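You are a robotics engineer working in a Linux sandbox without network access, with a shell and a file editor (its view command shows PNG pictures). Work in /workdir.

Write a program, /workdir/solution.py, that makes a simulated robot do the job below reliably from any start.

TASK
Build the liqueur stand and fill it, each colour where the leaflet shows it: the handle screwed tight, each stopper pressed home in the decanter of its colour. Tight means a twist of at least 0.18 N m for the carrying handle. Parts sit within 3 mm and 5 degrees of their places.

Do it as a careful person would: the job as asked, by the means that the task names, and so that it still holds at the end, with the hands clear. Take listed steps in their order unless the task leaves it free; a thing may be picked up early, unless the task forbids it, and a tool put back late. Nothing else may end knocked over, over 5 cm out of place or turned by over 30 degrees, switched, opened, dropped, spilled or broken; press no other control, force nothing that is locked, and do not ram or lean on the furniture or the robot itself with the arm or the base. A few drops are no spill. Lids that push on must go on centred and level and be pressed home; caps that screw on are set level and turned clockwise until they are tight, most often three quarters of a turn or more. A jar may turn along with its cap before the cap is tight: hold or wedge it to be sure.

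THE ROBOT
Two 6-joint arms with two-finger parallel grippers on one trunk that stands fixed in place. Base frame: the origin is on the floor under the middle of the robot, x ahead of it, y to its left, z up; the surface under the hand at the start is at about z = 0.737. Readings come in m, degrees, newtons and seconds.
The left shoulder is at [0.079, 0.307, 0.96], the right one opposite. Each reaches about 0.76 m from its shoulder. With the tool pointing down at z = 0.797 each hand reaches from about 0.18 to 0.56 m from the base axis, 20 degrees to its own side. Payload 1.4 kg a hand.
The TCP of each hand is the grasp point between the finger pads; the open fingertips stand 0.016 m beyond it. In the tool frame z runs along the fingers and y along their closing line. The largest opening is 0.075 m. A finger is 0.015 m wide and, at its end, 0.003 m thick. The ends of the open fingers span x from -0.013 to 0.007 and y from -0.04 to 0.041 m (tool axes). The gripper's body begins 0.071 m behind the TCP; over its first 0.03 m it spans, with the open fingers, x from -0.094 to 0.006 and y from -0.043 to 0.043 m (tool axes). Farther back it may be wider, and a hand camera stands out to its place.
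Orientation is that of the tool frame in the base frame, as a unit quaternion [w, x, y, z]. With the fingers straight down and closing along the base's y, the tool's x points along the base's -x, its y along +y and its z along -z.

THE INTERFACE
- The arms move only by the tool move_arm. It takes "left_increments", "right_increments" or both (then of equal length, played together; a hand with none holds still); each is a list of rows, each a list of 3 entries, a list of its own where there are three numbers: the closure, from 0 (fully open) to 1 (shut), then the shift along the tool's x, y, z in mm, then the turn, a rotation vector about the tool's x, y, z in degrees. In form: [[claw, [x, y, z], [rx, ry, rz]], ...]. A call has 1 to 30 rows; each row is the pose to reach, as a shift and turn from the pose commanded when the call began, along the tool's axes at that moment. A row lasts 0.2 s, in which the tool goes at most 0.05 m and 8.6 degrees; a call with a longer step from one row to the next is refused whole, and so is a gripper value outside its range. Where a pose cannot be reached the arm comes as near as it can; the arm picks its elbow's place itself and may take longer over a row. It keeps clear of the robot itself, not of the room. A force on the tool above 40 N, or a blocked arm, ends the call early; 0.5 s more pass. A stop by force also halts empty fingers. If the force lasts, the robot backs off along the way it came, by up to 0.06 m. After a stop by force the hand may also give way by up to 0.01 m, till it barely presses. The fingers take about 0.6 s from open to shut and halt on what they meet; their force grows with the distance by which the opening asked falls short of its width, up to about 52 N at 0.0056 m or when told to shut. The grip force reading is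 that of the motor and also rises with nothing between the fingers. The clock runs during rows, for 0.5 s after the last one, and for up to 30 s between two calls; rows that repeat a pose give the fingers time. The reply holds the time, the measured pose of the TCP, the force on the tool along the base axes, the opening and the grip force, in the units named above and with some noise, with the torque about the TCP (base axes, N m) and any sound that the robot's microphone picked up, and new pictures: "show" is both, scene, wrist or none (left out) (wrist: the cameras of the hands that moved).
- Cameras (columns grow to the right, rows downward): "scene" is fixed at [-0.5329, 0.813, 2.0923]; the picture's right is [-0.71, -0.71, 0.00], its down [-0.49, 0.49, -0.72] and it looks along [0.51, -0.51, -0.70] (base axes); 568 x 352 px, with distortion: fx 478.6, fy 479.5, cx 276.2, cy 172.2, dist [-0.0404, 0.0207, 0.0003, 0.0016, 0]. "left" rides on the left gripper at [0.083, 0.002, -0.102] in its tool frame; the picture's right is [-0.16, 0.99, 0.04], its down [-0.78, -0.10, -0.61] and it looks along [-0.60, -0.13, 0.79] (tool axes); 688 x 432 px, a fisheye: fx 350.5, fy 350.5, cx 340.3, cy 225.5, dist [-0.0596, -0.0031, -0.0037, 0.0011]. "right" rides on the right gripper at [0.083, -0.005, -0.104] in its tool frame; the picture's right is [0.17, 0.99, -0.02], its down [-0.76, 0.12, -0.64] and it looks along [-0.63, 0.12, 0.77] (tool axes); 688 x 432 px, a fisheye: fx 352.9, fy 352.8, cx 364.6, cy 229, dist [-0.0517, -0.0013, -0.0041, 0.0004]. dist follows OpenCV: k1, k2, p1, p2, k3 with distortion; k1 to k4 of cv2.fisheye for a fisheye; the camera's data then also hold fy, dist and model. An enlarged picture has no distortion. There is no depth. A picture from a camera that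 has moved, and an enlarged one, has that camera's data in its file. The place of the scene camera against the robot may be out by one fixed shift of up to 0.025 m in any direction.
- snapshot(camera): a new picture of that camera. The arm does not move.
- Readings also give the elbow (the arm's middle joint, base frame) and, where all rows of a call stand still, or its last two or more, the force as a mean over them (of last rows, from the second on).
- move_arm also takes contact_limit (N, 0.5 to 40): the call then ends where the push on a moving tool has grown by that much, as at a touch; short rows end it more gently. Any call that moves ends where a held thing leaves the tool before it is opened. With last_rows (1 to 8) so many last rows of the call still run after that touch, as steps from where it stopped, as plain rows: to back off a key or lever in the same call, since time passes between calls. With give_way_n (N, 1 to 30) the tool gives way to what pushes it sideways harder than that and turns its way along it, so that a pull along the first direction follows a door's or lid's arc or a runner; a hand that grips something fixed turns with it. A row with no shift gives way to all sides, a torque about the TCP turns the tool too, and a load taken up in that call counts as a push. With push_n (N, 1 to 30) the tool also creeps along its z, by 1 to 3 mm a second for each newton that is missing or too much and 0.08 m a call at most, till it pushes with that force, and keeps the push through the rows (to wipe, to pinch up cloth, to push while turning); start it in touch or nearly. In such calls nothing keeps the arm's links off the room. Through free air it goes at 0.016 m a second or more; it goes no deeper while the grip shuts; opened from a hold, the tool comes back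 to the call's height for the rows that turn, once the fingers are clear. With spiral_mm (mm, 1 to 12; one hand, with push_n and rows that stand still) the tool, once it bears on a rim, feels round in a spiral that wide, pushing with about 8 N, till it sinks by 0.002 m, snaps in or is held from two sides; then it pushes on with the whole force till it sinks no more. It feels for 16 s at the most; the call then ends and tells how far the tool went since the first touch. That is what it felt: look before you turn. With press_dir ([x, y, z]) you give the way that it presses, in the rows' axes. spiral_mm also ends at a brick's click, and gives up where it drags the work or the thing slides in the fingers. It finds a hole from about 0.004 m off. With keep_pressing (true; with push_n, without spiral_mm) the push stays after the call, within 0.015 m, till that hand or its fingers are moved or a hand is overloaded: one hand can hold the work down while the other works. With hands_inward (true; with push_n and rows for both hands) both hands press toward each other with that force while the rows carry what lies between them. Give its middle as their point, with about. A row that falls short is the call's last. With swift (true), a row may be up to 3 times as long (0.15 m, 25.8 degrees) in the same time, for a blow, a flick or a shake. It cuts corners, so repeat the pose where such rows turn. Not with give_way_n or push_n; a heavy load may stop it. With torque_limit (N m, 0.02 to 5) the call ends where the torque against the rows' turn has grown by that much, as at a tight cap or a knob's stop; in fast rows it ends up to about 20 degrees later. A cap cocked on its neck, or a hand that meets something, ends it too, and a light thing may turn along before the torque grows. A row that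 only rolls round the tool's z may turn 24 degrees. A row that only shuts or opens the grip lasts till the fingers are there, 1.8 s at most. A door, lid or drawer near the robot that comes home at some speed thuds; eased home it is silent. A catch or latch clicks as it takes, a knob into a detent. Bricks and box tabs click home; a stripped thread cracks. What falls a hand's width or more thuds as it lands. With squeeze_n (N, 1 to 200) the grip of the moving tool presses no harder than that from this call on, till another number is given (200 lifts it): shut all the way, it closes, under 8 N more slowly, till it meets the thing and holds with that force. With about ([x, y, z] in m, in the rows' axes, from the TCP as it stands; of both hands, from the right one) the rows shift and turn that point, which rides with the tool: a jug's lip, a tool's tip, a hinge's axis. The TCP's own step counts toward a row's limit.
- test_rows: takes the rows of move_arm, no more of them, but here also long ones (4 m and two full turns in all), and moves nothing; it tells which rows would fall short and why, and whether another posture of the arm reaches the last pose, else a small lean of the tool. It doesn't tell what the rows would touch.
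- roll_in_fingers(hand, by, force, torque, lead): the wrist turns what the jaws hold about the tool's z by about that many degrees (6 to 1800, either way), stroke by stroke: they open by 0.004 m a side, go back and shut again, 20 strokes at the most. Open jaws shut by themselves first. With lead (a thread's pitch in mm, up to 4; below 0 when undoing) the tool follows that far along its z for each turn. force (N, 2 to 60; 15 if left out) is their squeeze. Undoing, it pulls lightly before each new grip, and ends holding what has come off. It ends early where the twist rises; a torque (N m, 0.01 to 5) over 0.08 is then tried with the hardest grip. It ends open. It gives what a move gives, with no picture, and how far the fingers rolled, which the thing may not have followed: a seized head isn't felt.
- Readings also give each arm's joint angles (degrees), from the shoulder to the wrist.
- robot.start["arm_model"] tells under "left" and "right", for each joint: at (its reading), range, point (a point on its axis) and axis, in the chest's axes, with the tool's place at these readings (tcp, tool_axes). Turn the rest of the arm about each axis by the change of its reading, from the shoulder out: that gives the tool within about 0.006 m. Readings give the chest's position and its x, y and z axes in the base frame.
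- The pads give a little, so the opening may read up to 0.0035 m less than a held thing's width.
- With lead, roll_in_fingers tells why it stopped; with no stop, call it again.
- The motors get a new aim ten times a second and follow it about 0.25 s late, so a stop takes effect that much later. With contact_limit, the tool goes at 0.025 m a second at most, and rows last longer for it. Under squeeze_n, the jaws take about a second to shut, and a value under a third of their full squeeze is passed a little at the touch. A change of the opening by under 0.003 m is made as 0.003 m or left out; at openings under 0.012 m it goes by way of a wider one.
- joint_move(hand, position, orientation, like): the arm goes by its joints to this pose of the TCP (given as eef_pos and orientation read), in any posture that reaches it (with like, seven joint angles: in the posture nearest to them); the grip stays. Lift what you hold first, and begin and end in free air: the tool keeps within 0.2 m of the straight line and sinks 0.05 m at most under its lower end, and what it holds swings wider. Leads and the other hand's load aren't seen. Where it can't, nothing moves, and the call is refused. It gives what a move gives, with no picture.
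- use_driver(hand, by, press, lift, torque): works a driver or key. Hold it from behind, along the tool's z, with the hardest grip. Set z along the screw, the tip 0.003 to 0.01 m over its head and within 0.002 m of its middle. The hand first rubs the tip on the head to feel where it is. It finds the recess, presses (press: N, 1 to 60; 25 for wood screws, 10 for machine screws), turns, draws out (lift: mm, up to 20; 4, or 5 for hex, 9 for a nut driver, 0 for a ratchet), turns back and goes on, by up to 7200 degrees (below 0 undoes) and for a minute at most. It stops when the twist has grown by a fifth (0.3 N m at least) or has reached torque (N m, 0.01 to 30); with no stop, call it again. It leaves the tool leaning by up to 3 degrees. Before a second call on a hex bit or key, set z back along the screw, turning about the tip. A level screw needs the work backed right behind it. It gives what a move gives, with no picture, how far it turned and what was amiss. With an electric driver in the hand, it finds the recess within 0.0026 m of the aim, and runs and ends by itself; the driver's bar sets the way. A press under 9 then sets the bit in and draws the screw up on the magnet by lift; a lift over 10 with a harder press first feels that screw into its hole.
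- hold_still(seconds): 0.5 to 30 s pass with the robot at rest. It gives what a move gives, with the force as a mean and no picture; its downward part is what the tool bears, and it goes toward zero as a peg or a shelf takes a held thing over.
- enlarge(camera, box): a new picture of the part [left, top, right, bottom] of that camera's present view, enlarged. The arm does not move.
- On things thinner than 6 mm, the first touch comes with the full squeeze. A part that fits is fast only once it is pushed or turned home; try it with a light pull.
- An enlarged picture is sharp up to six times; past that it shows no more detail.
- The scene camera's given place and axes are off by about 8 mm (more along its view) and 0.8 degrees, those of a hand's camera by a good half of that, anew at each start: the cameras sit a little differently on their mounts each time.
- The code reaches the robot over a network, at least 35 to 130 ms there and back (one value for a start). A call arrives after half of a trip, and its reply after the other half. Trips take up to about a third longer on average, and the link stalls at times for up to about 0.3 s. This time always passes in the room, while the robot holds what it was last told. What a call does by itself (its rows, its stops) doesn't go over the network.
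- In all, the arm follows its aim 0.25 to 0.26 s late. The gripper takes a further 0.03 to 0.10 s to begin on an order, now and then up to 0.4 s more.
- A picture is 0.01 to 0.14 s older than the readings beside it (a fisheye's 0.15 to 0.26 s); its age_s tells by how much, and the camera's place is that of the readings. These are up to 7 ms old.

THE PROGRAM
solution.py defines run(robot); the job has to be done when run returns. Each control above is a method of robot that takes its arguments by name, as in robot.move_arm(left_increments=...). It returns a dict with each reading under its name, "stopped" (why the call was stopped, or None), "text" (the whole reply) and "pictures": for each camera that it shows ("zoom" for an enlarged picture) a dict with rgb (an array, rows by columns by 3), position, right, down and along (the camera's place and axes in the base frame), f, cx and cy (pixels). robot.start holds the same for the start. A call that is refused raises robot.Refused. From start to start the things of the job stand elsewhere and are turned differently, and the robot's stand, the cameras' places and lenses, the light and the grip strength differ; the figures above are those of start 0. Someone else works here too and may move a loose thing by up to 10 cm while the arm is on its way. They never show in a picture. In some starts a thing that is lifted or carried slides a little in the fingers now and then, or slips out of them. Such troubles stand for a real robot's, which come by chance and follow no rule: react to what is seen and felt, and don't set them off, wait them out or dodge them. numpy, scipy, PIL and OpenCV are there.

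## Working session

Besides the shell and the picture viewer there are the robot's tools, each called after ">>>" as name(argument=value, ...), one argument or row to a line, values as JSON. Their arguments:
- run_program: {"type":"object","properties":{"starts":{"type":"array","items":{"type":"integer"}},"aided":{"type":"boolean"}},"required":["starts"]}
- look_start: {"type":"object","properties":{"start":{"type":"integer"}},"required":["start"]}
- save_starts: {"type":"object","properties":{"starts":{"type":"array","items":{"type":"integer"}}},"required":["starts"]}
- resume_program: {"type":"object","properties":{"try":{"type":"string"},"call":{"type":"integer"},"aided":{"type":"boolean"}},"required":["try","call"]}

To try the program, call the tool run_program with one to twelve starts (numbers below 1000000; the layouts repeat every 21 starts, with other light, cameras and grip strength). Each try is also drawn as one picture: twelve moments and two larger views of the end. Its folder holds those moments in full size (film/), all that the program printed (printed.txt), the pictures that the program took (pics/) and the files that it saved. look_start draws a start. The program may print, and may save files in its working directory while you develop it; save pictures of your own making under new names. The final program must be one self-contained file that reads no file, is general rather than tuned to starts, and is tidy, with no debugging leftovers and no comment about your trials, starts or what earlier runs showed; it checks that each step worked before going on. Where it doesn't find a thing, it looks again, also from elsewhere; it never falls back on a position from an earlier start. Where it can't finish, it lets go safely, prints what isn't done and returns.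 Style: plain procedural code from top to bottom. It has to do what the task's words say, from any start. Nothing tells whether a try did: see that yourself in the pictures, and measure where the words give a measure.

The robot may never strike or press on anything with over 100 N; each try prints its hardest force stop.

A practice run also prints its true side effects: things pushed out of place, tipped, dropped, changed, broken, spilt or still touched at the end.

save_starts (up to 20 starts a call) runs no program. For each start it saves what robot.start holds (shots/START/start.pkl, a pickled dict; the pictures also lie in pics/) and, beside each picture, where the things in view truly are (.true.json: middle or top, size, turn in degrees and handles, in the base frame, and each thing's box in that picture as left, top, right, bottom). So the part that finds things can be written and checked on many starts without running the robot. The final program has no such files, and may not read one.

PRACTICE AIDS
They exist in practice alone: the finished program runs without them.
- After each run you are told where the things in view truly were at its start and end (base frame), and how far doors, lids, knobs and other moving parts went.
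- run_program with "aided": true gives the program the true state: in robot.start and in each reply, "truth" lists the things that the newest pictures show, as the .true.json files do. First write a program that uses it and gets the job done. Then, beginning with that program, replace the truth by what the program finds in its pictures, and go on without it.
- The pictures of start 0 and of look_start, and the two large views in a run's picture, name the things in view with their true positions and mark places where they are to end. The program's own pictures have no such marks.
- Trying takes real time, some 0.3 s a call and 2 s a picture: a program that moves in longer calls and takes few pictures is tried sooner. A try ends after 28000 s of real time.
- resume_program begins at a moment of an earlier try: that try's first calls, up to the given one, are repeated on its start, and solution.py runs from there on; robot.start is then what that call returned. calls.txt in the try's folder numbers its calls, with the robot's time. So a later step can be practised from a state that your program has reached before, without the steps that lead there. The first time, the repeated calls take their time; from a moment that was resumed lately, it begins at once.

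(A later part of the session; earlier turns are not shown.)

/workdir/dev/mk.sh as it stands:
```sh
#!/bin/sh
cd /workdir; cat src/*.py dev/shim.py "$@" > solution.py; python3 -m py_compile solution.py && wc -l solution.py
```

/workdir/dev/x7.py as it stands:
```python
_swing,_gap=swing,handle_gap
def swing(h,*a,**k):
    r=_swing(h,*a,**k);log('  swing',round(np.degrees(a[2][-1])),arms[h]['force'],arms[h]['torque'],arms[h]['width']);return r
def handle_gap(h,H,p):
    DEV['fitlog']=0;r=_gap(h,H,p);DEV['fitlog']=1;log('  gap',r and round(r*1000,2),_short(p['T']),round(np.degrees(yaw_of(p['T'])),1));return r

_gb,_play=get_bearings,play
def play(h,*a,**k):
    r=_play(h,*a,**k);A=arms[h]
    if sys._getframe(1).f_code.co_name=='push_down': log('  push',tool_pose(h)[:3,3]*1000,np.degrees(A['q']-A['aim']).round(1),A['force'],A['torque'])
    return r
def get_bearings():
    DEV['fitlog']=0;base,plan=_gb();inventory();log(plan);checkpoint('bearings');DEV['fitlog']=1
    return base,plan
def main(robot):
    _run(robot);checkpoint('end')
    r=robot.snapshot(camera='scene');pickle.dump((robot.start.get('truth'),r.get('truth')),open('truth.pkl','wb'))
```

```bash
cd /workdir; cat src/10_head.py src/15_arm.py src/34_clear.py src/40_move.py
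```

```text
"""Build the liqueur stand and fill it as its leaflet shows.

The hand cameras first calibrate both arms on the stand's base. Each part is then found by
matching its outline, measured again in the fingers, and led into its place by sight.
Poses are 4 x 4 matrices; lengths are in metres unless a name or a comment says otherwise.
"""
import itertools

import cv2
import numpy as np
from scipy.sparse.csgraph import dijkstra
from scipy.spatial.distance import cdist
from scipy.spatial.transform import Rotation

MM = 0.001
DEG = np.pi / 180
UP = np.array([0.0, 0.0, 1.0])
SIDE = {"left": 1, "right": -1}
OTHER = {"left": "right", "right": "left"}
TABLE_HEIGHT = 0.74

# What is known of the room and of each arm; run() fills both.
world = {}
arms = {}


# ---------------------------------------------------------------- poses

def unit(v):
    v = np.asarray(v, float)
    return v / np.maximum(np.linalg.norm(v, axis=-1, keepdims=True), 1e-12)


def length(v):
    return np.linalg.norm(v, axis=-1)


def turn(vector):
    """The rotation matrices of rotation vectors."""
    angle = length(vector)[..., None, None]
    cross = np.cross(np.eye(3), unit(vector)[..., None, :])
    return np.eye(3) + np.sin(angle) * cross + (1 - np.cos(angle)) * cross @ cross


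def turn_vector(matrix):
    return Rotation.from_matrix(np.array(matrix).reshape(-1, 3, 3)).as_rotvec().reshape(matrix.shape[:-1])


def about(axis, angle):
    """Rotations about the x, y or z axis (0, 1, 2), for one angle or an array of them."""
    angle = np.asarray(angle, float)
    out = np.zeros(angle.shape + (3, 3))
    i, j = (axis + 1) % 3, (axis + 2) % 3
    out[..., axis, axis] = 1
    out[..., i, i] = out[..., j, j] = np.cos(angle)
    out[..., j, i] = np.sin(angle)
    out[..., i, j] = -out[..., j, i]
    return out


def pose(position=(0, 0, 0), axes=np.eye(3)):
    position = np.asarray(position, float)
    out = np.zeros(np.broadcast_shapes(position.shape[:-1], axes.shape[:-2]) + (4, 4))
    out[..., :3, :3] = axes
    out[..., :3, 3] = position
    out[..., 3, 3] = 1
    return out


def rotate(axes, v):
    return (axes @ np.asarray(v, float)[..., None])[..., 0]


def inverse(T):
    axes = np.swapaxes(T[..., :3, :3], -1, -2)
    return pose(-rotate(axes, T[..., :3, 3]), axes)


def nudge(x):
    """The pose made of a rotation vector and a shift."""
    return pose(x[..., 3:], turn(x[..., :3]))


def as_nudge(T):
    return np.concatenate([turn_vector(T[..., :3, :3]), T[..., :3, 3]], axis=-1)


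def shifted(T, shift):
    return pose(T[..., :3, 3] + shift, T[..., :3, :3])


def to_world(T, points):
    return np.asarray(points) @ T[:3, :3].T + T[:3, 3]


def to_local(T, points):
    return (np.asarray(points) - T[:3, 3]) @ T[:3, :3]


def align(a, b):
    """The least rotation that takes direction a to direction b."""
    axis = np.cross(a, b)
    return turn(unit(axis) * np.arctan2(length(axis), np.dot(a, b)))


def between(A, B, share):
    share = np.asarray(share, float)[..., None]
    spin = turn_vector(A[:3, :3].T @ B[:3, :3])
    return pose(A[:3, 3] + share * (B[:3, 3] - A[:3, 3]), A[:3, :3] @ turn(share * spin))


def yaw_of(T):
    return np.arctan2(T[..., 1, 0], T[..., 0, 0])


def wrap(angle, period=2 * np.pi):
    return (angle + period / 2) % period - period / 2


# ---------------------------------------------------------------- kinematics of the arms
# Joints: shoulder yaw, shoulder pitch, elbow, wrist pitch, wrist yaw, roll.

LINKS = np.array([[0, 0, 0], [0.02, 0, 0], [0, 0, 0.264], [0.245, 0, 0.06], [0.074, 0, 0], [0, 0, 0]])
JOINT_AXES = (2, 1, 1, 1, 2, 0)
JOINT_RANGE = DEG * np.array([[-100, -50, -64, -87, -78, -117], [100, 110, 84, 87, 78, 117]])
LINK_WEIGHTS = [(0, (0, 0, 0)), (14, (0, 0, 0.13)), (10, (0.12, 0, 0.03)),
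                (4.4, (0.04, 0, 0)), (4, (0.02, 0, 0)), (6, (0.08, 0, 0))]
FLANGE = pose((0.1663, 0, -0.044), about(1, np.pi / 2))
SHOULDER = {hand: pose((0.06, 0.3 * side, 0.96)) for hand, side in SIDE.items()}
JOINT_STIFFNESS = np.array([290, 290, 290, 13, 13, 13])
TIP = 0.016
WIDEST = 0.075

# How an arm differs from its readings. Rows: the joints' zeros, their sag per N m, their play,
# the shoulder's pose and the camera's pose.
USUAL_ERRORS = np.array([[0] * 6, DEG * np.array([0, 0.03, 0.03, 0.3, 0.3, 0]),
                         DEG * np.array([0.1, 0, 0, 0.12, 0.12, 0.03]), [0, -0.012, 0, 0, 0, 0], [0] * 6])
ERROR_SPREAD = np.array([DEG * np.array([1.2, 1.2, 1.2, 3, 2, 2]), DEG * np.array([0, 0.04, 0.05, 0.2, 0.2, 0]),
                         DEG * np.array([0.04, 0, 0, 0.05, 0.05, 0.03]),
                         [0.004, 0.006, 0, 0.0015, 0.0015, 0.002], [0.006] * 3 + [0.004, 0.003, 0.006]])


def link_frames(q):
    """The frames of the six links and of the tool, as seen from the shoulder."""
    frames = [np.eye(4)]
    for j in range(6):
        frames.append(frames[-1] @ pose(LINKS[j], about(JOINT_AXES[j], q[..., j])))
    return frames[1:] + [frames[-1] @ FLANGE]


def solve_joints(T):
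    """Joint angles for tool poses as seen from the shoulder; out of reach, the elbow is straight."""
    wrist = T @ inverse(FLANGE)
    x, y, z = np.moveaxis(wrist[..., :3, 3], -1, 0)
    yaw = np.arctan2(y, x)
    axes = about(2, -yaw) @ wrist[..., :3, :3]
    pitch = np.arctan2(-axes[..., 2, 0], axes[..., 0, 0])
    out, up = np.hypot(x, y) - LINKS[1, 0] - LINKS[4, 0] * np.cos(pitch), z + LINKS[4, 0] * np.sin(pitch)
    upper, fore = length(LINKS[2:4])
    bend = np.arccos(np.clip((out ** 2 + up ** 2 - upper ** 2 - fore ** 2) / (2 * upper * fore), -1, 1))
    shoulder = np.arctan2(out, up) - np.arctan2(fore * np.sin(bend), upper + fore * np.cos(bend))
    elbow = bend - np.arctan2(LINKS[3, 0], LINKS[3, 2])
    return np.stack([yaw, shoulder, elbow, pitch - shoulder - elbow, np.arcsin(np.clip(axes[..., 1, 0], -1, 1)),
                     np.arctan2(-axes[..., 1, 2], axes[..., 1, 1])], axis=-1)


def leeway(q):
    """The angle left before a joint reaches the end of its range, or the wrist gets too near the shoulder's axis."""
    pitches = np.cumsum(q[..., 1:4], axis=-1)
    out = (LINKS[2:5, 0] * np.cos(pitches) + LINKS[2:5, 2] * np.sin(pitches)).sum(-1)
    return np.minimum(np.minimum(q - JOINT_RANGE[0], JOINT_RANGE[1] - q).min(-1), (out - 0.09) * 3)


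def sag(errors, q, drift):
    """How far the links hang from their motors; unloaded joints trail their last motion."""
    frames = link_frames(q)
    load, moment, weight = np.zeros(q.shape), 0, 0
    for j in range(5, 0, -1):
        origin, axis = frames[j][..., :3, 3], frames[j][..., :3, JOINT_AXES[j]]
        moment = moment + LINK_WEIGHTS[j][0] * (origin + rotate(frames[j][..., :3, :3], LINK_WEIGHTS[j][1]))
        weight += LINK_WEIGHTS[j][0]
        lever = moment - weight * origin
        load[..., j] = lever[..., 0] * axis[..., 1] - lever[..., 1] * axis[..., 0]
    loaded = np.tanh(load / 0.1)
    return errors[..., 1, :] * load + errors[..., 2, :] * (loaded - drift * (1 - np.abs(loaded)))


def true_frames(hand, errors, q, drift=0.0):
    q = q + errors[..., 0, :]
    root = SHOULDER[hand] @ nudge(errors[..., 3, :])
    return [root @ frame for frame in link_frames(q + sag(errors, q, drift))]


def tool_at(hand, q):
    return true_frames(hand, arms[hand]["errors"], q)[-1]


def tool_pose(hand):
    arm = arms[hand]
    return true_frames(hand, arm["errors"], arm["q"], arm["drift"])[-1]


def camera_mount(hand):
    return arms[hand]["mount"] @ nudge(arms[hand]["errors"][4])


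def joints_for(hand, T, drift=0.0):
    """The joint readings at which the tool truly has pose T."""
    errors = arms[hand]["errors"]
    q = solve_joints(inverse(SHOULDER[hand] @ nudge(errors[3])) @ T)
    return q - sag(errors, q, drift) - errors[0]


def pushing_down(q, force):
    """The posture to aim at so that the tool, held up in posture q, pushes straight down with that force."""
    frames = link_frames(q)
    moments = [np.cross(frames[-1][..., :3, 3] - frame[..., :3, 3], -UP * force) * frame[..., :3, axis]
               for frame, axis in zip(frames, JOINT_AXES)]
    return q + np.stack(moments, axis=-2).sum(-1) / JOINT_STIFFNESS


# ---------------------------------------------------------------- keeping clear of things
# The arm is a set of balls: x, y, z and radius, in mm.

FINGER_BALLS = np.array([(x, r, z, r) for z, r, far, count in (
    (13.5, 1.5, -6, 4), (10, 1.8, -10, 4), (5, 2.2, -15, 4), (-1, 2.6, -21, 4), (-8, 3.3, -28, 4),
    (-16, 4.3, -36, 4), (-26, 6.2, -46, 4), (-37, 8.5, -58, 4), (-49, 11, -84, 5))
    for x in np.linspace(far + r, 7 - r, count)])
BODY_BALLS = np.array(
    [(x, y, -73, 22) for x in (-79, -56, -33, -10) for y in (-29, 0, 29)]
    + [(-44, 0, z, 35) for z in (-105, -130, -155, -180)] + [(-84, 0, -100, 20)]
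    + [(x, 0, -125, 16) for x in (0, 20, 40, 60)])
CAMERA_BALLS = np.array([(x, 0, -18, 16) for x in (-5, 5)])
LINK_BALLS = {1: [(0, 0, z, 48) for z in (190, 264)], 2: [(x, 0, 60, 43) for x in (50, 100, 150, 200, 245)],
              3: [(35, 0, 35, 38), (74, 0, 50, 40), (74, 0, 85, 40)]}
TRUNK = {"kind": "trunk", "T": pose(), "box": [(-0.3, -0.38, 0), (0.13, 0.38, 0.99)], "rough": True}
ROOMY = 0.04


def placed_balls(T, balls):
    centres = balls[..., :3] @ np.swapaxes(T[..., :3, :3], -1, -2) + T[..., None, :3, 3]
    return np.concatenate([centres, np.broadcast_to(balls[..., 3:], centres.shape[:-1] + (1,))], axis=-1)


def hand_balls(hand, opening):
    camera = placed_balls(camera_mount(hand), CAMERA_BALLS * MM)
    balls = np.vstack([FINGER_BALLS * MM, FINGER_BALLS * MM * [1, -1, 1, 1], BODY_BALLS * MM, camera])
    slide = np.sign(balls * [0, 1, 0, 0]) * (np.arange(len(balls)) < 2 * len(FINGER_BALLS))[:, None]
    return balls + slide * np.asarray(opening)[..., None, None] / 2


def thing_balls(kind):
    if kind in SLAB:
        a, b, c = sized(SLAB[kind])
        return np.array([(x, y, c / 2, c / 2) for x in np.linspace(-a, a, 11) for y in np.linspace(-b, b, 8)])
    profile = sized(PROFILE[kind])
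    profile = np.vstack([profile, (profile[1:] + profile[:-1])[np.diff(profile[:, 0]) > 0.02] / 2])
    return np.array([(r * np.cos(a), r * np.sin(a), z, 0) for z, r in profile for a in np.arange(8) * np.pi / 4])


def arm_balls(hand, q, opening, loaded=True):
    frames = true_frames(hand, arms[hand]["errors"], q)
    parts = [placed_balls(frames[-1], hand_balls(hand, opening))]
    parts += [placed_balls(frames[j], np.array(balls) * MM) for j, balls in LINK_BALLS.items()]
    held = arms[hand]["held"]
    if loaded and held:
        parts.append(placed_balls(frames[-1] @ held["in hand"], thing_balls(held["kind"])))
    return np.concatenate(parts, axis=-2)


def obstacles(*without):
    return [TRUNK] + [t for t in world["things"] if t["T"] is not None and not any(t is w for w in without)]


def clearance(balls, things, most=ROOMY):
    """The least gap between each set of balls and the things, up to most."""
    flat = balls.reshape(-1, 4)
    gaps = np.full(len(flat), most)
    lows, highs = (np.ascontiguousarray(flat[:, :3].T + way * (flat[:, 3] + most)) for way in (-1, 1))
    for thing in things:
        corners = to_world(thing["T"], list(itertools.product(*bounds(thing).T)))
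        near = np.flatnonzero(((lows < corners.max(0)[:, None]) & (highs > corners.min(0)[:, None])).all(0))
        if len(near):
            gaps[near] = np.minimum(gaps[near], distance(thing, to_local(thing["T"], flat[near, :3])) - flat[near, 3])
    return gaps.reshape(balls.shape[:-1]).min(-1)


def over_table(balls):
    return (balls[..., 2] - balls[..., 3]).min(-1) - world["table"]


def room_around(hand, q):
    """The gap between the arm with its load and everything else, for postures q."""
    arm, other = arms[hand], OTHER[hand]
    balls = arm_balls(hand, q, max(arm["width"], arm["opening"]))
    gap = np.minimum(clearance(balls, obstacles(arm["held"])), over_table(balls))
    theirs = arm_balls(other, arms[other]["q"], WIDEST, loaded=False)
    theirs = theirs[(theirs[:, 3] > 0.025) | (np.arange(len(theirs)) % 6 == 0)]
    apart = cdist(balls[..., :3].reshape(-1, 3), theirs[:, :3]) - theirs[:, 3]
    return np.minimum(gap, (apart.min(1).reshape(balls.shape[:-1]) - balls[..., 3]).min(-1) - 0.04)


def effort(step):
    """About how many metres the hand's farthest part goes in a change of posture."""
    return length(step * [0.6, 0.45, 0.35, 0.28, 0.22, 0.14])


def tightness(hand, a, b):
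    """The least gap on the way from posture a to b, and how far the hand goes close to things."""
    count = int(effort(b - a) / 0.012) + 2
    gaps = room_around(hand, np.linspace(a, b, count))
    return gaps.min(), 0.012 * ((1 - gaps / ROOMY) ** 2).sum()


def route(hand, goal):
    """Postures that lead clear of everything to the goal, or None."""
    start, chance = arms[hand]["q"], world["chance"]
    ends = np.array([start, goal])
    needed = min(0.014, room_around(hand, ends).min() - 2 * MM)
    tools = tool_at(hand, ends)
    inward = unit((SHOULDER[hand][:3, 3] - tools[:, :3, 3]) * [1, 1, 0])
    nodes = np.vstack([ends] + [joints_for(hand, shifted(tools, UP * up + inward * back - tools[:, :3, 2] * out))
                                for up, back, out in ((0.04, 0, 0), (0.09, 0.01, 0), (0.15, 0.04, 0),
                                                      (0.06, 0.06, 0), (0.02, 0, 0.06), (0.17, 0.13, 0))])
    nodes = nodes[(leeway(nodes) > -6 * DEG * (nodes[:, 2] < JOINT_RANGE[0, 2])) | (np.arange(len(nodes)) < 2)]
    tested = {}
    for _ in range(4):
        costs = effort(nodes[:, None] - nodes) + 0.06
        for _ in range(60):
            for pair, cost in tested.items():
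                costs[pair] = costs[pair[::-1]] = cost
            total, before = dijkstra(costs, indices=0, return_predecessors=True)
            if total[1] > 100:
                break
            path = [1]
            while path[0]:
                path.insert(0, before[path[0]])
            fresh = [pair for pair in zip(path, path[1:]) if pair not in tested]
            if not fresh:
                return nodes[path[1:]]
            for pair in fresh:
                least, close = tightness(hand, *nodes[list(pair)])
                tested[pair] = costs[pair] + 6 * close if least > needed else 1e3
        extra = ends[chance.integers(2, size=300)] + chance.normal(size=(300, 6)) * chance.uniform(0.1, 0.6, (300, 1))
        extra = extra[leeway(extra) > 0]
        nodes = np.vstack([nodes, extra[room_around(hand, extra) > 0.03][:14]])
    return None


# ---------------------------------------------------------------- moving and looking

def read_pose(reply, hand):
    w, x, y, z = reply[hand + "_orientation"]
    return pose(reply[hand + "_eef_pos"], Rotation.from_quat([x, y, z, w]).as_matrix())


def picture_pose(picture):
    return pose(picture["position"], turn(turn_vector(np.column_stack([picture[k] for k in ("right", "down", "along")]))))


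def take_readings(reply):
    world["snaps"] = world.get("snaps", 0) + ("snap" in reply.get("text", ""))
    for hand, arm in arms.items():
        arm["read"] = read_pose(reply, hand)
        q = solve_joints(inverse(SHOULDER[hand]) @ arm["read"])
        arm["drift"] = np.clip(arm["drift"] + (q - arm["q"]) / (0.1 * DEG), -1, 1)
        arm.update(q=q, width=reply[hand + "_gripper_width"], force=np.array(reply[hand + "_wrist_force"]),
                   torque=np.array(reply[hand + "_torque"]))
        if arm["held"]:
            arm["held"]["T"] = tool_pose(hand) @ arm["held"]["in hand"]


def wake_up(robot):
    world.clear()
    world.update(robot=robot, scale=1.0, table=TABLE_HEIGHT, things=[], sightings=[], views=[], templates={},
                 chance=np.random.default_rng(0))
    for hand in SIDE:
        lens = robot.start["pictures"][hand]
        arms[hand] = {"errors": USUAL_ERRORS, "lens": lens, "mount": inverse(read_pose(robot.start, hand)) @ picture_pose(lens),
                      "q": np.zeros(6), "drift": np.zeros(6), "opening": WIDEST, "held": None}
    take_readings(robot.start)
    for arm in arms.values():
        arm["aim"] = arm["q"]


def play(hand, postures, openings=None, **options):
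    """Run through postures, a row each. Returns why the arm was stopped, or None."""
    arm, robot = arms[hand], world["robot"]
    openings = np.broadcast_to(arm["opening"] if openings is None else openings, len(postures))
    for first in range(0, len(postures), 30):
        aims, widths = np.array(postures[first:first + 30]), openings[first:first + 30]
        steps = as_nudge(inverse(link_frames(arm["aim"])[-1]) @ link_frames(aims)[-1])
        rows = [[float(np.clip(1 - width / WIDEST, 0, 1)), (step[3:] / MM).tolist(), (step[:3] / DEG).tolist()]
                for step, width in zip(steps, widths)]
        reply = robot.move_arm(**{hand + "_increments": rows}, **options)
        take_readings(reply)
        arm.update(aim=arm["q"] if reply["stopped"] else aims[-1], opening=float(widths[-1]))
        if reply["stopped"]:
            return reply["stopped"]
    return None


def paced(postures, pace):
    """Pick rows from a finely divided way, so that the tool starts and ends gently."""
    tools = link_frames(postures)[-1]
    steps = as_nudge(inverse(tools[:-1]) @ tools[1:])
    rows = np.append(0, np.cumsum(np.maximum(length(steps[:, 3:]) / 0.046, length(steps[:, :3]) / (8 * DEG)) + 1e-9))
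    count = int(rows[-1] / pace + 2.3)
    speed = np.minimum(np.minimum(np.arange(count) + 1, count - np.arange(count)) / 2.2, 1)
    marks = np.cumsum(speed) / speed.sum() * rows[-1]
    return np.column_stack([np.interp(np.append(marks, rows[-1]), rows, joint) for joint in postures.T])


def travel(hand, goal):
    """Take the arm round all things to a posture. Tells whether it got there."""
    for _ in range(2):
        postures = route(hand, goal)
        if postures is None:
            return False
        trim(hand)
        if not any(play(hand, paced(np.linspace(arms[hand]["aim"], q, 60), 1.0)) for q in postures):
            return True
        if arms[hand]["held"] and not still_holds(hand):
            return False
    return False


def glide(hand, T, pace=0.4, **options):
    """Move the tool straight to pose T. Returns why it was stopped, or None."""
    postures = joints_for(hand, between(tool_at(hand, arms[hand]["aim"]), T, np.linspace(0, 1, 30)), arms[hand]["drift"])
    return play(hand, paced(postures, pace), **options)


def trim(hand):
    """In free air: allow from now on for most of what the arm is off its aim."""
    arms[hand]["aim"] = 0.35 * arms[hand]["aim"] + 0.65 * arms[hand]["q"]


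def settle(hand, T, tolerance=0.5 * MM, point=(0, 0, 0), pace=0.4):
    """Glide to T, then make up for friction until a point of the tool is within tolerance."""
    for _ in range(5):
        miss = inverse(T) @ tool_pose(hand)
        if length(to_world(miss, point) - point) < tolerance and length(turn_vector(miss[:3, :3])) < DEG:
            break
        trim(hand)
        if glide(hand, T, pace):
            return False
    return True


def set_fingers(hand, opening, rows=1, **options):
    arm = arms[hand]
    return play(hand, [arm["aim"]] * rows, np.linspace(arm["width"], opening, rows + 1)[1:], **options)


def still_holds(hand):
    return arms[hand]["width"] > 3 * MM


def look(hand, points, margin=0.01):
    """An enlarged picture of the surroundings of some points, or None if they are out of view."""
    arm, lens = arms[hand], arms[hand]["lens"]
    around = np.reshape(points, (-1, 1, 3)) + margin * np.vstack([np.eye(3), -np.eye(3)])
    local = to_local(tool_pose(hand) @ camera_mount(hand), around.reshape(-1, 3))
    angle = np.minimum(np.arctan2(length(local[:, :2]), local[:, 2]), 1.0)
    radius = lens["f"] * angle * np.polyval([*lens["dist"][::-1], 1], angle ** 2)
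    pixels = unit(local[:, :2]) * radius[:, None] + [lens["cx"], lens["cy"]]
    middle, half = (pixels.max(0) + pixels.min(0)) / 2, np.maximum(np.ptp(pixels, axis=0) / 2, 55)
    box = np.clip([middle - half, middle + half], 0, lens["rgb"].shape[1::-1]).astype(int)
    if np.ptp(box, axis=0).min() < 30:
        return None
    picture = world["robot"].enlarge(camera=hand, box=box.ravel().tolist())["pictures"]["zoom"]
    q = solve_joints(inverse(SHOULDER[hand]) @ picture_pose(picture) @ inverse(arm["mount"]))
    return place_view({"rgb": picture["rgb"], "f": picture["f"], "centre": np.array([picture["cx"], picture["cy"]]),
                       "hand": hand, "q": q, "drift": arm["drift"], "width": arm["width"], "cache": {}})


def place_view(view):
    """Work out where camera and fingers were for a picture, by what is now known of the arm."""
    tool = true_frames(view["hand"], arms[view["hand"]]["errors"], view["q"], view["drift"])[-1]
    view.update(T=tool @ camera_mount(view["hand"]), fingers=[{"kind": "fingers", "T": tool, "opening": view["width"]}])
    return view


def look_at(hand, thing, margin=0.01):
    return look(hand, to_world(thing["T"], list(itertools.product(*bounds(thing).T))), margin)


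def viewpoints(hand, point, radius, count=50000):
    """Random postures whose camera shows a ball round the point beside the fingers; and the cameras' places."""
    q = world["chance"].uniform(JOINT_RANGE[0] + 5 * DEG, JOINT_RANGE[1] - 5 * DEG, (count, 6))
    x, y, _ = to_local(SHOULDER[hand], point)
    q[:, 0] = np.arctan2(y, x) + q[:, 0] * 0.5
    q[:, 1] = world["chance"].uniform(0, 115 * DEG, count) - q[:, 2] - q[:, 3]
    q = q[leeway(q) > 5 * DEG]
    tool = tool_at(hand, q)
    eye = camera_mount(hand)[:3, 3]
    sight = rotate(np.swapaxes(tool[:, :3, :3], 1, 2), point - tool[:, :3, 3]) - eye
    size = np.arctan2(radius, length(sight))
    shows = ((np.abs(np.arctan2(-sight[:, 0], sight[:, 2]) - 17 * DEG) < np.maximum(14 * DEG - size, 4 * DEG))
             & (np.abs(np.arcsin(unit(sight)[:, 1])) < np.maximum(34 * DEG - size, 10 * DEG)))
    q, tool = q[shows], tool[shows]
    free = room_around(hand, q) > 0.025
    return q[free], tool[free, :3, 3] + tool[free, :3, :3] @ eye


def park(hand):
    """Fold the arm away on its own side."""
    goal = DEG * np.array([38 * SIDE[hand], -22, 8, 72, 0, 0])
    return effort(goal - arms[hand]["q"]) < 0.05 or travel(hand, goal)
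```

```bash
cd /workdir; cat src/60_grips.py src/70_handle.py dev/shim.py
```

```text
# ---------------------------------------------------------------- choosing grips

# Where turned parts are gripped: the height and how much wider the fingers open, in mm, and how much less that is liked.
GRIP_PLACES = {"pillar": [(27, 13, 0), (27, 7, 1), (33, 9, 1.2)],
               "glass": [(48, 13, 0), (48, 6, 1), (52, 8, 1), (30, 8, 1.5)],
               "decanter": [(103, 13, 0), (108, 7, 1), (60, 10, 1.5)],
               "stopper": [(23, 13, 0), (23, 6, 1), (7, 8, 1.5)],
               "handle": [(104, 13, 0), (70, 34, 0.3), (108, 6, 1), (70, 10, 1), (45, 10, 1)]}
# How far toward the fingertips the part's axis may lie, in mm, and how much less that is liked.
BITES = [(3, 0), (8, 0.25), (11, 0.7), (13, 1.5)]
HOVER = 0.04
LEAD_IN = 0.022


def width_at(kind, height):
    heights, radii = sized(PROFILE[kind]).T
    return 2 * np.interp(height, heights, radii)


def plate_webs():
    """The strips between the plate's four inner holes that the fingers can span: where they touch."""
    holes = [(np.array([x, y], float), r) for x, y, r in HOLES["plate"] if r > 10 and x * y == 0]
    return [(a + unit(b - a) * r, b + unit(a - b) * s, min(r, s) < 20)
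            for (a, r), (b, s) in itertools.permutations(holes, 2) if length(a - b) - r - s < 60]


def grips_of(kind, awkward=False):
    """The grips on a kind of thing: the tool's pose in its frame, its width there, the opening, a cost."""
    grips = []
    if kind == "plate":
        for (a, b, narrow), tilt in itertools.product(plate_webs(), np.arange(0, 61, 4) * DEG):
            slope = 1 / (np.sin(tilt) + np.cos(tilt))
            inside = MM * np.array([7 - 10 * slope, 0, 26 - 10 * (slope + 1 / np.cos(tilt))])
            axes = about(2, np.arctan2(*(b - a) * [-1, 1])) @ about(1, np.pi - tilt)
            width = sized(length(b - a)) + (3 + 1.5 * narrow) * MM
            grips.append((pose(sized([*(a + b) / 2, 2.5]), axes) @ pose(-inside), width, min(width + 0.011, WIDEST),
                          0.6 * narrow + abs(tilt - 20 * DEG)))
    else:
        places = [place for place in GRIP_PLACES[kind] if awkward or place[2] < 1]
        for (height, spare, cost), (bite, more), tilt in itertools.product(places, BITES, np.arange(-135, 136, 7.5) * DEG):
            width = width_at(kind, sized(height))
            grips.append((pose(sized([0, 0, height]), about(1, np.pi - tilt)) @ pose((0, 0, -bite * MM)), width,
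                          width + spare * MM, cost + more))
    return dict(zip(("T", "width", "opening", "cost"), map(np.array, zip(*grips))))


def slanting_grips(thing, count=20000):
    """Chance grips that meet a lying thing at a slant and can be reached; it swings into line as the fingers shut."""
    kind, chance = thing["kind"], world["chance"]
    height, spare, cost = np.array(GRIP_PLACES[kind])[chance.integers(len(GRIP_PLACES[kind]), size=count)].T
    slant, pinch = chance.uniform(-35, 35, count) * DEG, chance.uniform((-5, -2, 5), (6, 2, 14), (count, 3)) * MM
    axes = about(2, chance.uniform(0, 2 * np.pi, count)) @ about(0, slant) @ about(1, chance.uniform(0, 2 * np.pi, count))
    width = width_at(kind, sized(height))
    grips = {"T": pose(np.outer(sized(height + chance.uniform(-6, 6, count)), UP), axes) @ pose(-pinch), "width": width,
             "opening": np.minimum(width + spare * MM + 0.012 * np.abs(slant), WIDEST),
             "cost": 1 + cost + 3 * slant ** 2 + (length(pinch) / 0.013) ** 4}
    grips = some_grips(grips, axes[:, :, 2] @ thing["T"][2, :3] < -0.3)
    cost = np.min([rate_tools(hand, thing["T"] @ grips["T"], grips["opening"], thing, thing["T"], HOVER) for hand in SIDE], axis=0)
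    return some_grips(grips, np.argsort(cost + grips["cost"])[:min(np.isfinite(cost).sum(), 40)])


def any_grips(thing):
    """The grips that will do for just moving a thing elsewhere."""
    sets = [grips_of(thing["kind"], awkward=True)]
    while not upright(thing) and len(sets) < 80 and sum(len(grips["T"]) for grips in sets[1:]) < 40:
        sets.append(slanting_grips(thing))
    return {key: np.concatenate([grips[key] for grips in sets]) for key in sets[0]}


def some_grips(grips, which):
    return {key: values[which] for key, values in grips.items()}


def spins_of(kind):
    """The turns about its own axis that leave a thing as it is."""
    return pose(axes=about(2, np.arange(0, 360, 180 if kind == "plate" else 10) * DEG))


def way_out(tool):
    """The steepest way along which open fingers leave a thing without sweeping through it."""
    return unit(UP - tool[..., :3, 1] * tool[..., 2:3, 1])


def backed_off(tool, distance):
    return shifted(tool, way_out(tool) * distance)


def rate_tools(hand, tools, openings, thing, T, rise):
    """What it costs to have the tool at these poses round a thing at T, and to rise from there."""
    cost, q = np.full(len(tools), np.inf), joints_for(hand, tools)
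    index = np.flatnonzero((leeway(q) > DEG) & (tools[:, 2, 3] - 0.1 * tools[:, 2, 2] > world["table"] + 0.02))
    spare = np.minimum(leeway(q[index]), leeway(joints_for(hand, backed_off(tools[index], rise))) + DEG)
    balls = arm_balls(hand, q[index], openings[index], loaded=False)
    gap = np.where(spare > DEG, np.minimum(3 * over_table(balls), 0.014), 0.0)
    # The plate's rest is open in the middle, where the plate is gripped.
    others, itself = obstacles(thing, *known("rest") * (thing["kind"] == "plate")), [dict(thing, T=T)]
    for share in (0, 0.2, 0.5, 1):
        alive = gap > MM
        raised = balls[alive] + share * rise * way_out(tools[index[alive]])[:, None] @ np.eye(3, 4)
        gap[alive] = np.minimum.reduce([gap[alive], clearance(raised, others, 0.014), 5 * clearance(raised, itself, 0.003)])
    ease = np.maximum([gap / MM, spare / DEG], 0)
    risk = (1.5 * np.exp(-ease / 6) + 4 * np.exp(-ease / 1.5)).sum(0)
    cost[index] = np.where(gap > MM, risk, np.inf)
    return cost + 0.6 * (1 + tools[:, 2, 2]) + 4 * tools[:, 2, 1] ** 2


def rate_grips(hand, thing, T, grips, rise=HOVER):
    """For each grip on a thing at pose T: the cost and the tool's pose at the best turn about its axis."""
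    tools = T @ spins_of(thing["kind"]) @ grips["T"][:, None]
    openings = np.repeat(grips["opening"], tools.shape[1])
    cost = rate_tools(hand, tools.reshape(-1, 4, 4), openings, thing, T, rise).reshape(tools.shape[:2])
    return cost.min(1), tools[np.arange(len(tools)), cost.argmin(1)]


# ---------------------------------------------------------------- picking up and putting in
# A place is a pose "at" in the frame of a "host", with the "depth" by which the thing sinks into it.

def pose_of(place, lift=0.0):
    return shifted(place["host"]["T"] @ place["at"], UP * lift)


def carried(kind, old, new):
    """The least motion that takes a thing from one pose to another, leaving out turns that change nothing."""
    if kind in SLAB:
        new = min(new @ spins_of(kind), key=lambda T: abs(wrap(yaw_of(T) - yaw_of(old))))
        return new @ inverse(old)
    return pose(new[:3, 3], align(old[:3, 2], new[:3, 2])) @ pose(-old[:3, 3])


def measure_in_hand(hand):
    """Find how the held thing sits in the fingers; it may have slid or swung between the pads."""
    thing, tool = arms[hand]["held"], tool_pose(hand)
    view, before, best = look_at(hand, thing, 6 * MM), thing["T"], None
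    for swing, doubt in [(0, 2)] + [(angle, 9) for angle in (0, 4, -4, 9, -9, 16, -16, 26, -26)]:
        thing["T"] = tool @ pose(axes=about(1, swing * DEG)) @ thing["in hand"]
        found = best_fit(view, thing, (2, 6, 2, doubt + 1, 1, doubt + 1), doubt * MM, tool[:3, :3])
        if matches(found, best["match"] + 0.04 if best else 0.4):
            best = found
        if matches(best, 0.62):
            break
    thing["T"] = best["T"] if best else before
    thing["in hand"] = inverse(tool) @ thing["T"]
    return bool(best)


def measure_stand(hand, part, doubt):
    """Look at the base or the plate and correct the pose of all that is mounted."""
    view = look_at(hand, part, 0.0)
    found = view and fit(view, part, (0.15, 0.15, 0.4 * doubt / MM, doubt / MM, doubt / MM, 0.6), doubt)
    if matches(found, 0.4):
        change = found["T"] @ inverse(part["T"])
        for thing in world["things"]:
            if thing.get("mounted"):
                moved = change @ thing["T"]
                thing["T"] = pose(moved[:3, 3], about(2, yaw_of(moved)))
    return matches(found, 0.4)


def measure_host(hand, host, doubt):
    return host["kind"] == "table" or (measure_stand if host["kind"] in SLAB else measure)(hand, host, doubt)


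def rise(hand, height=HOVER):
    """Go up and away, as far as the joints allow."""
    tools = backed_off(tool_pose(hand), np.linspace([height], 0, 9))
    return glide(hand, tools[np.argmax(leeway(joints_for(hand, tools)) > 0)])


def let_go(hand, opening):
    arm = arms[hand]
    del arm["held"]["in hand"]
    arm["held"] = None
    set_fingers(hand, opening, 2)


def has_dropped(hand):
    """Whether the held thing is gone from the fingers; if so, it will be searched for."""
    thing = arms[hand]["held"]
    if thing and not still_holds(hand):
        let_go(hand, 0.03)
        forget(thing)
    return not arms[hand]["held"]


def grasp(move):
    """Go to a thing, see where it is now, and shut the fingers on it. Tells whether they hold it."""
    hand, thing, tool, width, opening = (move[key] for key in ("hand", "thing", "tool", "width", "opening"))
    arm, planned = arms[hand], thing["T"]
    park(OTHER[hand])
    arm["opening"] = arm["release"] = opening
    if not travel(hand, joints_for(hand, backed_off(tool, HOVER))):
        return False
    scan(hand, middle_of(thing), 0.16)
    if not (is_known(thing) and measure(hand, thing, 10 * MM, flip=True)):
        forget(thing)
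        return False
    goal = carried(thing["kind"], planned, thing["T"]) @ tool
    if length(as_nudge(inverse(tool) @ goal) / np.repeat([0.4, 0.02], 3)) > 1:
        return False
    if np.isinf(rate_tools(hand, goal[None], np.array([opening]), thing, thing["T"], 0.02)[0]):
        return False
    reached = settle(hand, backed_off(goal, HOVER), 2.5 * MM) and settle(hand, backed_off(goal, 3 * MM), 2.5 * MM)
    if reached and measure(hand, thing, 2 * MM):
        goal = carried(thing["kind"], planned, thing["T"]) @ tool
    if reached and settle(hand, goal, 0.7 * MM):
        play(hand, [arm["aim"]] * 4, [width + 4 * MM, width, 0, 0])
        if -7 * MM < arm["width"] - width < 6 * MM:
            return True
        set_fingers(hand, opening, 2)
    rise(hand)
    return False


def pick(move):
    """Take a thing and lift it. Tells whether it is held."""
    hand, thing = move["hand"], move["thing"]
    if not grasp(move):
        return False
    in_hand = inverse(tool_pose(hand)) @ thing["T"]
    pinch = pose(to_world(in_hand, UP * (move["T"][2, 3] + 8 * MM * move["T"][2, 2])))
    square = pose(axes=align(in_hand[:3, 2], unit(in_hand[:3, 2] * [1, 0, 1])))
    arms[hand]["held"], thing["in hand"] = thing, pinch @ square @ inverse(pinch) @ in_hand
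    rise(hand)
    if not has_dropped(hand):
        measure_in_hand(hand)
    return bool(arms[hand]["held"])


def grip_now(hand):
    arm = arms[hand]
    return {"T": inverse(arm["held"]["in hand"])[None], "opening": np.array([arm["release"]]), "cost": np.zeros(1)}


def lead_in(hand, place):
    """Carry the held thing over a place and lower it in. Tells whether it went down."""
    arm = arms[hand]
    thing, depth = arm["held"], place["depth"]
    cost, tools = rate_grips(hand, thing, pose_of(place), grip_now(hand), depth + LEAD_IN)

    def tool_for(lift):
        return carried(thing["kind"], tools[0] @ thing["in hand"], pose_of(place, lift)) @ tools[0]

    def lift_now():
        return thing["T"][2, 3] - pose_of(place)[2, 3]

    if np.isinf(cost[0]) or not travel(hand, joints_for(hand, tool_for(depth + LEAD_IN))):
        return False
    for _ in range(3):
        for lift, doubt, tolerance in ((5, 4, 1.0), (2, 1, 0.4))[:1 + (depth > 0)]:
            if has_dropped(hand):
                return False
            measure_in_hand(hand)
            if not measure_host(hand, place["host"], doubt * MM) and not measure_host(hand, place["host"], 0.015):
                return False
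            if not settle(hand, tool_for(depth + lift * MM), tolerance * MM, thing["in hand"][:3, 3]):
                return False
        for lift in [depth - 6 * MM, depth - 13 * MM][:int(depth / 8 / MM)] + [-2 * MM]:
            blocked = glide(hand, tool_for(lift), 0.08) or lift_now() > max(lift, place["proud"]) + 3.5 * MM
            if blocked:
                break
        if has_dropped(hand):
            return False
        if not blocked:
            return True
        glide(hand, tool_for(depth + 5 * MM))
    return False


def sits_in(hand, thing, place):
    """Look at a thing that was let go, from elsewhere too if need be. Tells whether it is in its place."""
    sides = []
    for _ in range(3):
        view = look_at(hand, thing, 6 * MM)
        fits = []
        for start in (thing["T"], carried(thing["kind"], thing["T"], pose_of(place)) @ thing["T"]):
            thing["T"] = start
            fits.append(best_fit(view, thing, (1.5, 1.5, 5, 1, 1, 3), 0, np.eye(3)))
        found = max(filter(None, fits), key=lambda found: found["match"], default=None)
        if matches(found):
            thing["T"] = found["T"]
            off = inverse(pose_of(place)) @ thing["T"]
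            return length(off[:2, 3]) < 3 * MM and off[2, 3] < place["proud"] + 2.5 * MM and off[2, 2] > np.cos(6 * DEG)
        sides.append(unit(tool_pose(hand)[:3, :3] @ [0.5, 0, -1]))
        go_and_see(hand, middle_of(thing), 0.06, 0.25, UP, sides)
    forget(thing)
    return False


# ======== dev instrumentation
import time, pickle, os, sys, traceback
np.set_printoptions(precision=2,suppress=True,linewidth=220)
DEV={'clock':0,'n':0,'t0':time.time(),'fits':[],'views':[],'log':open('log.txt','w'),'depth':0}
def log(*a):
    print(f"[{DEV['n']:4d} {DEV.get('clock',0):6.1f} {time.time()-DEV['t0']:5.0f}]"+' '*DEV['depth'],*a,file=DEV['log'],flush=True)
class Spy:
    def __init__(s,robot): s.r=robot;s.start=robot.start;s.Refused=robot.Refused
    def __getattr__(s,name):
        def f(**k):
            r=getattr(s.r,name)(**k);DEV['n']+=1;DEV['clock']=r.get('clock',DEV.get('clock',0));DEV['r']=r
            if r.get('truth'): DEV['truth']=r['truth']
            if r.get('stopped') or 'sound' in r.get('text','').lower() or 'heard' in r.get('text','').lower() or set(k)&{'push_n','torque_limit','contact_limit'}:
                log('REPLY',{a:b for a,b in k.items() if 'incr' not in a},' / '.join(l for l in r['text'].split('\n') if not l.startswith(('left_','right_','chest','clock')))[:500])
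            return r
        return f
def _short(x):
    if isinstance(x,dict): return x.get('kind','view' if 'rgb' in x else 'dict')+(str(x.get('colour') or '')) if 'count' not in x else f"match {x['match']:.2f}/{x['count']}"
    if isinstance(x,np.ndarray): return str(x[:3,3]*1000) if x.shape==(4,4) else str(x) if x.size<8 else f'arr{x.shape}'
    if isinstance(x,float): return f'{x:.4g}'
    if isinstance(x,(list,tuple)): return '('+','.join(_short(y) for y in x[:8])+')'
    return str(x)[:60]
def trace(*names):
    for name in names:
        if name not in globals(): continue
        def w(*a,_f=globals()[name],_n=name,**k):
            log('>',_n,*map(_short,a));DEV['depth']+=1;t=time.process_time()
            try: r=_f(*a,**k)
            finally: DEV['depth']-=1
            log('<',_n,_short(r),f'cpu {time.process_time()-t:.1f}');return r
        globals()[name]=w
_look,_fit,_glide,_adjust=look,fit,glide,adjust_arms
def bare(t): return {k:v for k,v in t.items() if k in('kind','T','box','rough','colour','opening','mounted')}
def look(hand,*a,**k):
    v=_look(hand,*a,**k)
    if v: v['n']=DEV['n'];DEV['views'].append(dict({k:x for k,x in v.items() if k not in('rgb','cache')},by=sys._getframe(1).f_code.co_name,scale=world['scale'],table=world['table'],things=[bare(t) for t in world['things']]))
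    return v
def fit(view,thing,*a,**k):
    f=_fit(view,thing,*a,**k)
    if f:
        fr=sys._getframe(1)
        while fr.f_code.co_name in('best_fit','resting_fit','<genexpr>','<listcomp>','w'): fr=fr.f_back
        c=f['centre'];d=((f['T']@c)[:3,3]-(thing['T']@c)[:3,3])*1000
        DEV['fits'].append(dict(n=view['n'],kind=thing['kind'],T0=thing['T'],T=f['T'],X=f['X'],match=f['match'],by=fr.f_code.co_name,pix=project(view,to_world(f['X'],seen_outline(view,thing,f['X'],7)[0])).astype(np.float32)))
        if DEV.get('fitlog',1) and fr.f_code.co_name not in('scan','discover'): log('  fit',fr.f_code.co_name,thing['kind'],f"{f['match']:.2f}/{f['count']}",'d',d,'axis',np.degrees(f['T'][:3,2]),'foot',(f['T'][:3,3]-[0,0,world['table']])*1000)
    return f
def glide(hand,T,*a,**k):
    T0=tool_pose(hand);r=_glide(hand,T,*a,**k);N=tool_pose(hand)
    log('  glide',hand[0],(T[:3,3]-T0[:3,3])*1000,'miss',(N[:3,3]-T[:3,3])*1000,np.degrees(turn_vector(N[:3,:3]@T[:3,:3].T)),'F',arms[hand]['force'],arms[hand]['torque'],'w',round(arms[hand]['width']*1000,1),r or '')
    return r
def adjust_arms():
    m=_adjust();log('  adjust',m[-12:].round(1),round(world['scale']*244,1),round(world['table'],4));return m
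def checkpoint(name):
    w={k:v for k,v in world.items() if k not in('robot','views')}
    pickle.dump((w,{h:{k:v for k,v in a.items() if k!='lens'}|{'lens':dict(a['lens'],rgb=np.zeros((432,688,0)))} for h,a in arms.items()},DEV['n']),open(f"ck_{DEV['n']}.pkl",'wb'));log('CHECKPOINT',name,DEV['n'])
def restore(robot,path):
    w,a,n=pickle.load(open(path,'rb'));world.update(w,robot=robot);arms.update(a);DEV['n']=n
def finish():
    pickle.dump((DEV['views'],DEV['fits']),open('fits.pkl','wb'));log('END cpu',time.process_time())
def truth_things(tr,base):
    out=[]
    for t in tr:
        k=t['name'].split()[-1];th={'kind':k};a=np.radians(t['yaw'])
        if k in SLAB: th['T']=pose([*t['centre'][:2],t['foot_top_z'][0]],about(2,a))
        elif t['tilt']<45: th['T']=pose([*t['centre'][:2],t['foot_top_z'][0]])
        else:
            R=about(2,a+(np.pi if k=='stopper' else 0))@about(1,np.pi/2);th['T']=pose([*t['centre'][:2],t['foot_top_z'][0]+radius_of(k)],R)@pose((0,0,-height_of(k)/2))
        out.append(th)
    B=[t for t in out if t['kind']=='base'][0]['T'];C=pose(base['T'][:3,3],about(2,wrap(yaw_of(base['T'])-yaw_of(B),np.pi)*.3))@pose(-B[:3,3])
    return [dict(t,T=C@t['T']) for t in out if t['kind']!='base']
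def inventory():
    for t in world['things']: log('  have',t['kind'],t.get('colour'),middle_of(t)*1000,'up' if upright(t) else 'lying',round(t.get('match',0),2))
_plan=plan_move
def plan_move(*a):
    t=time.process_time();m=_plan(*a)
    m=dict({'to':a[1]},**m)
    log('PLAN',a[0][0]['kind'],round(m['cost'],2),m.get('hand'),'direct' if m['to'] is a[1] else 'RELAY '+m['to']['host']['kind'],_short(m.get('tool')),m['tool'][:3,2] if 'tool' in m else '','to',_short(pose_of(m['to'])),f'cpu {time.process_time()-t:.0f}');return m
_carry=carry_out
def carry_out(m):
    checkpoint('move '+m['thing']['kind']);log('MOVE',m['thing']['kind'],round(m['cost'],2),m['hand'],m['to']['host']['kind'],_short(m['tool']),m['tool'][:3,2],m['tool'][:3,1],'grip',_short(m['T']),round(m['opening']*1000));return _carry(m)
trace('find_base','calibrate','pick','lead_in','sits_in','forget','take_stock','scan','read_plan','find_front','set_aside','bring','screw_in','press_home','make_room','fetch_early','push_down')
_travel=travel
def travel(h,q):
    t=time.process_time();r=_travel(h,q)
    if not r or time.process_time()-t>5: log('  TRAVEL',h,r,f'cpu {time.process_time()-t:.0f}')
    return r
_run=run
def run(robot):
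    try: main(Spy(robot))
    except Exception: log(traceback.format_exc());print('CRASH',traceback.format_exc().strip().split('\n')[-1])
    finally: finish()
```

```bash
cd /workdir/dev; ./mk.sh dev/x7.py
```

```text
2215 solution.py
```

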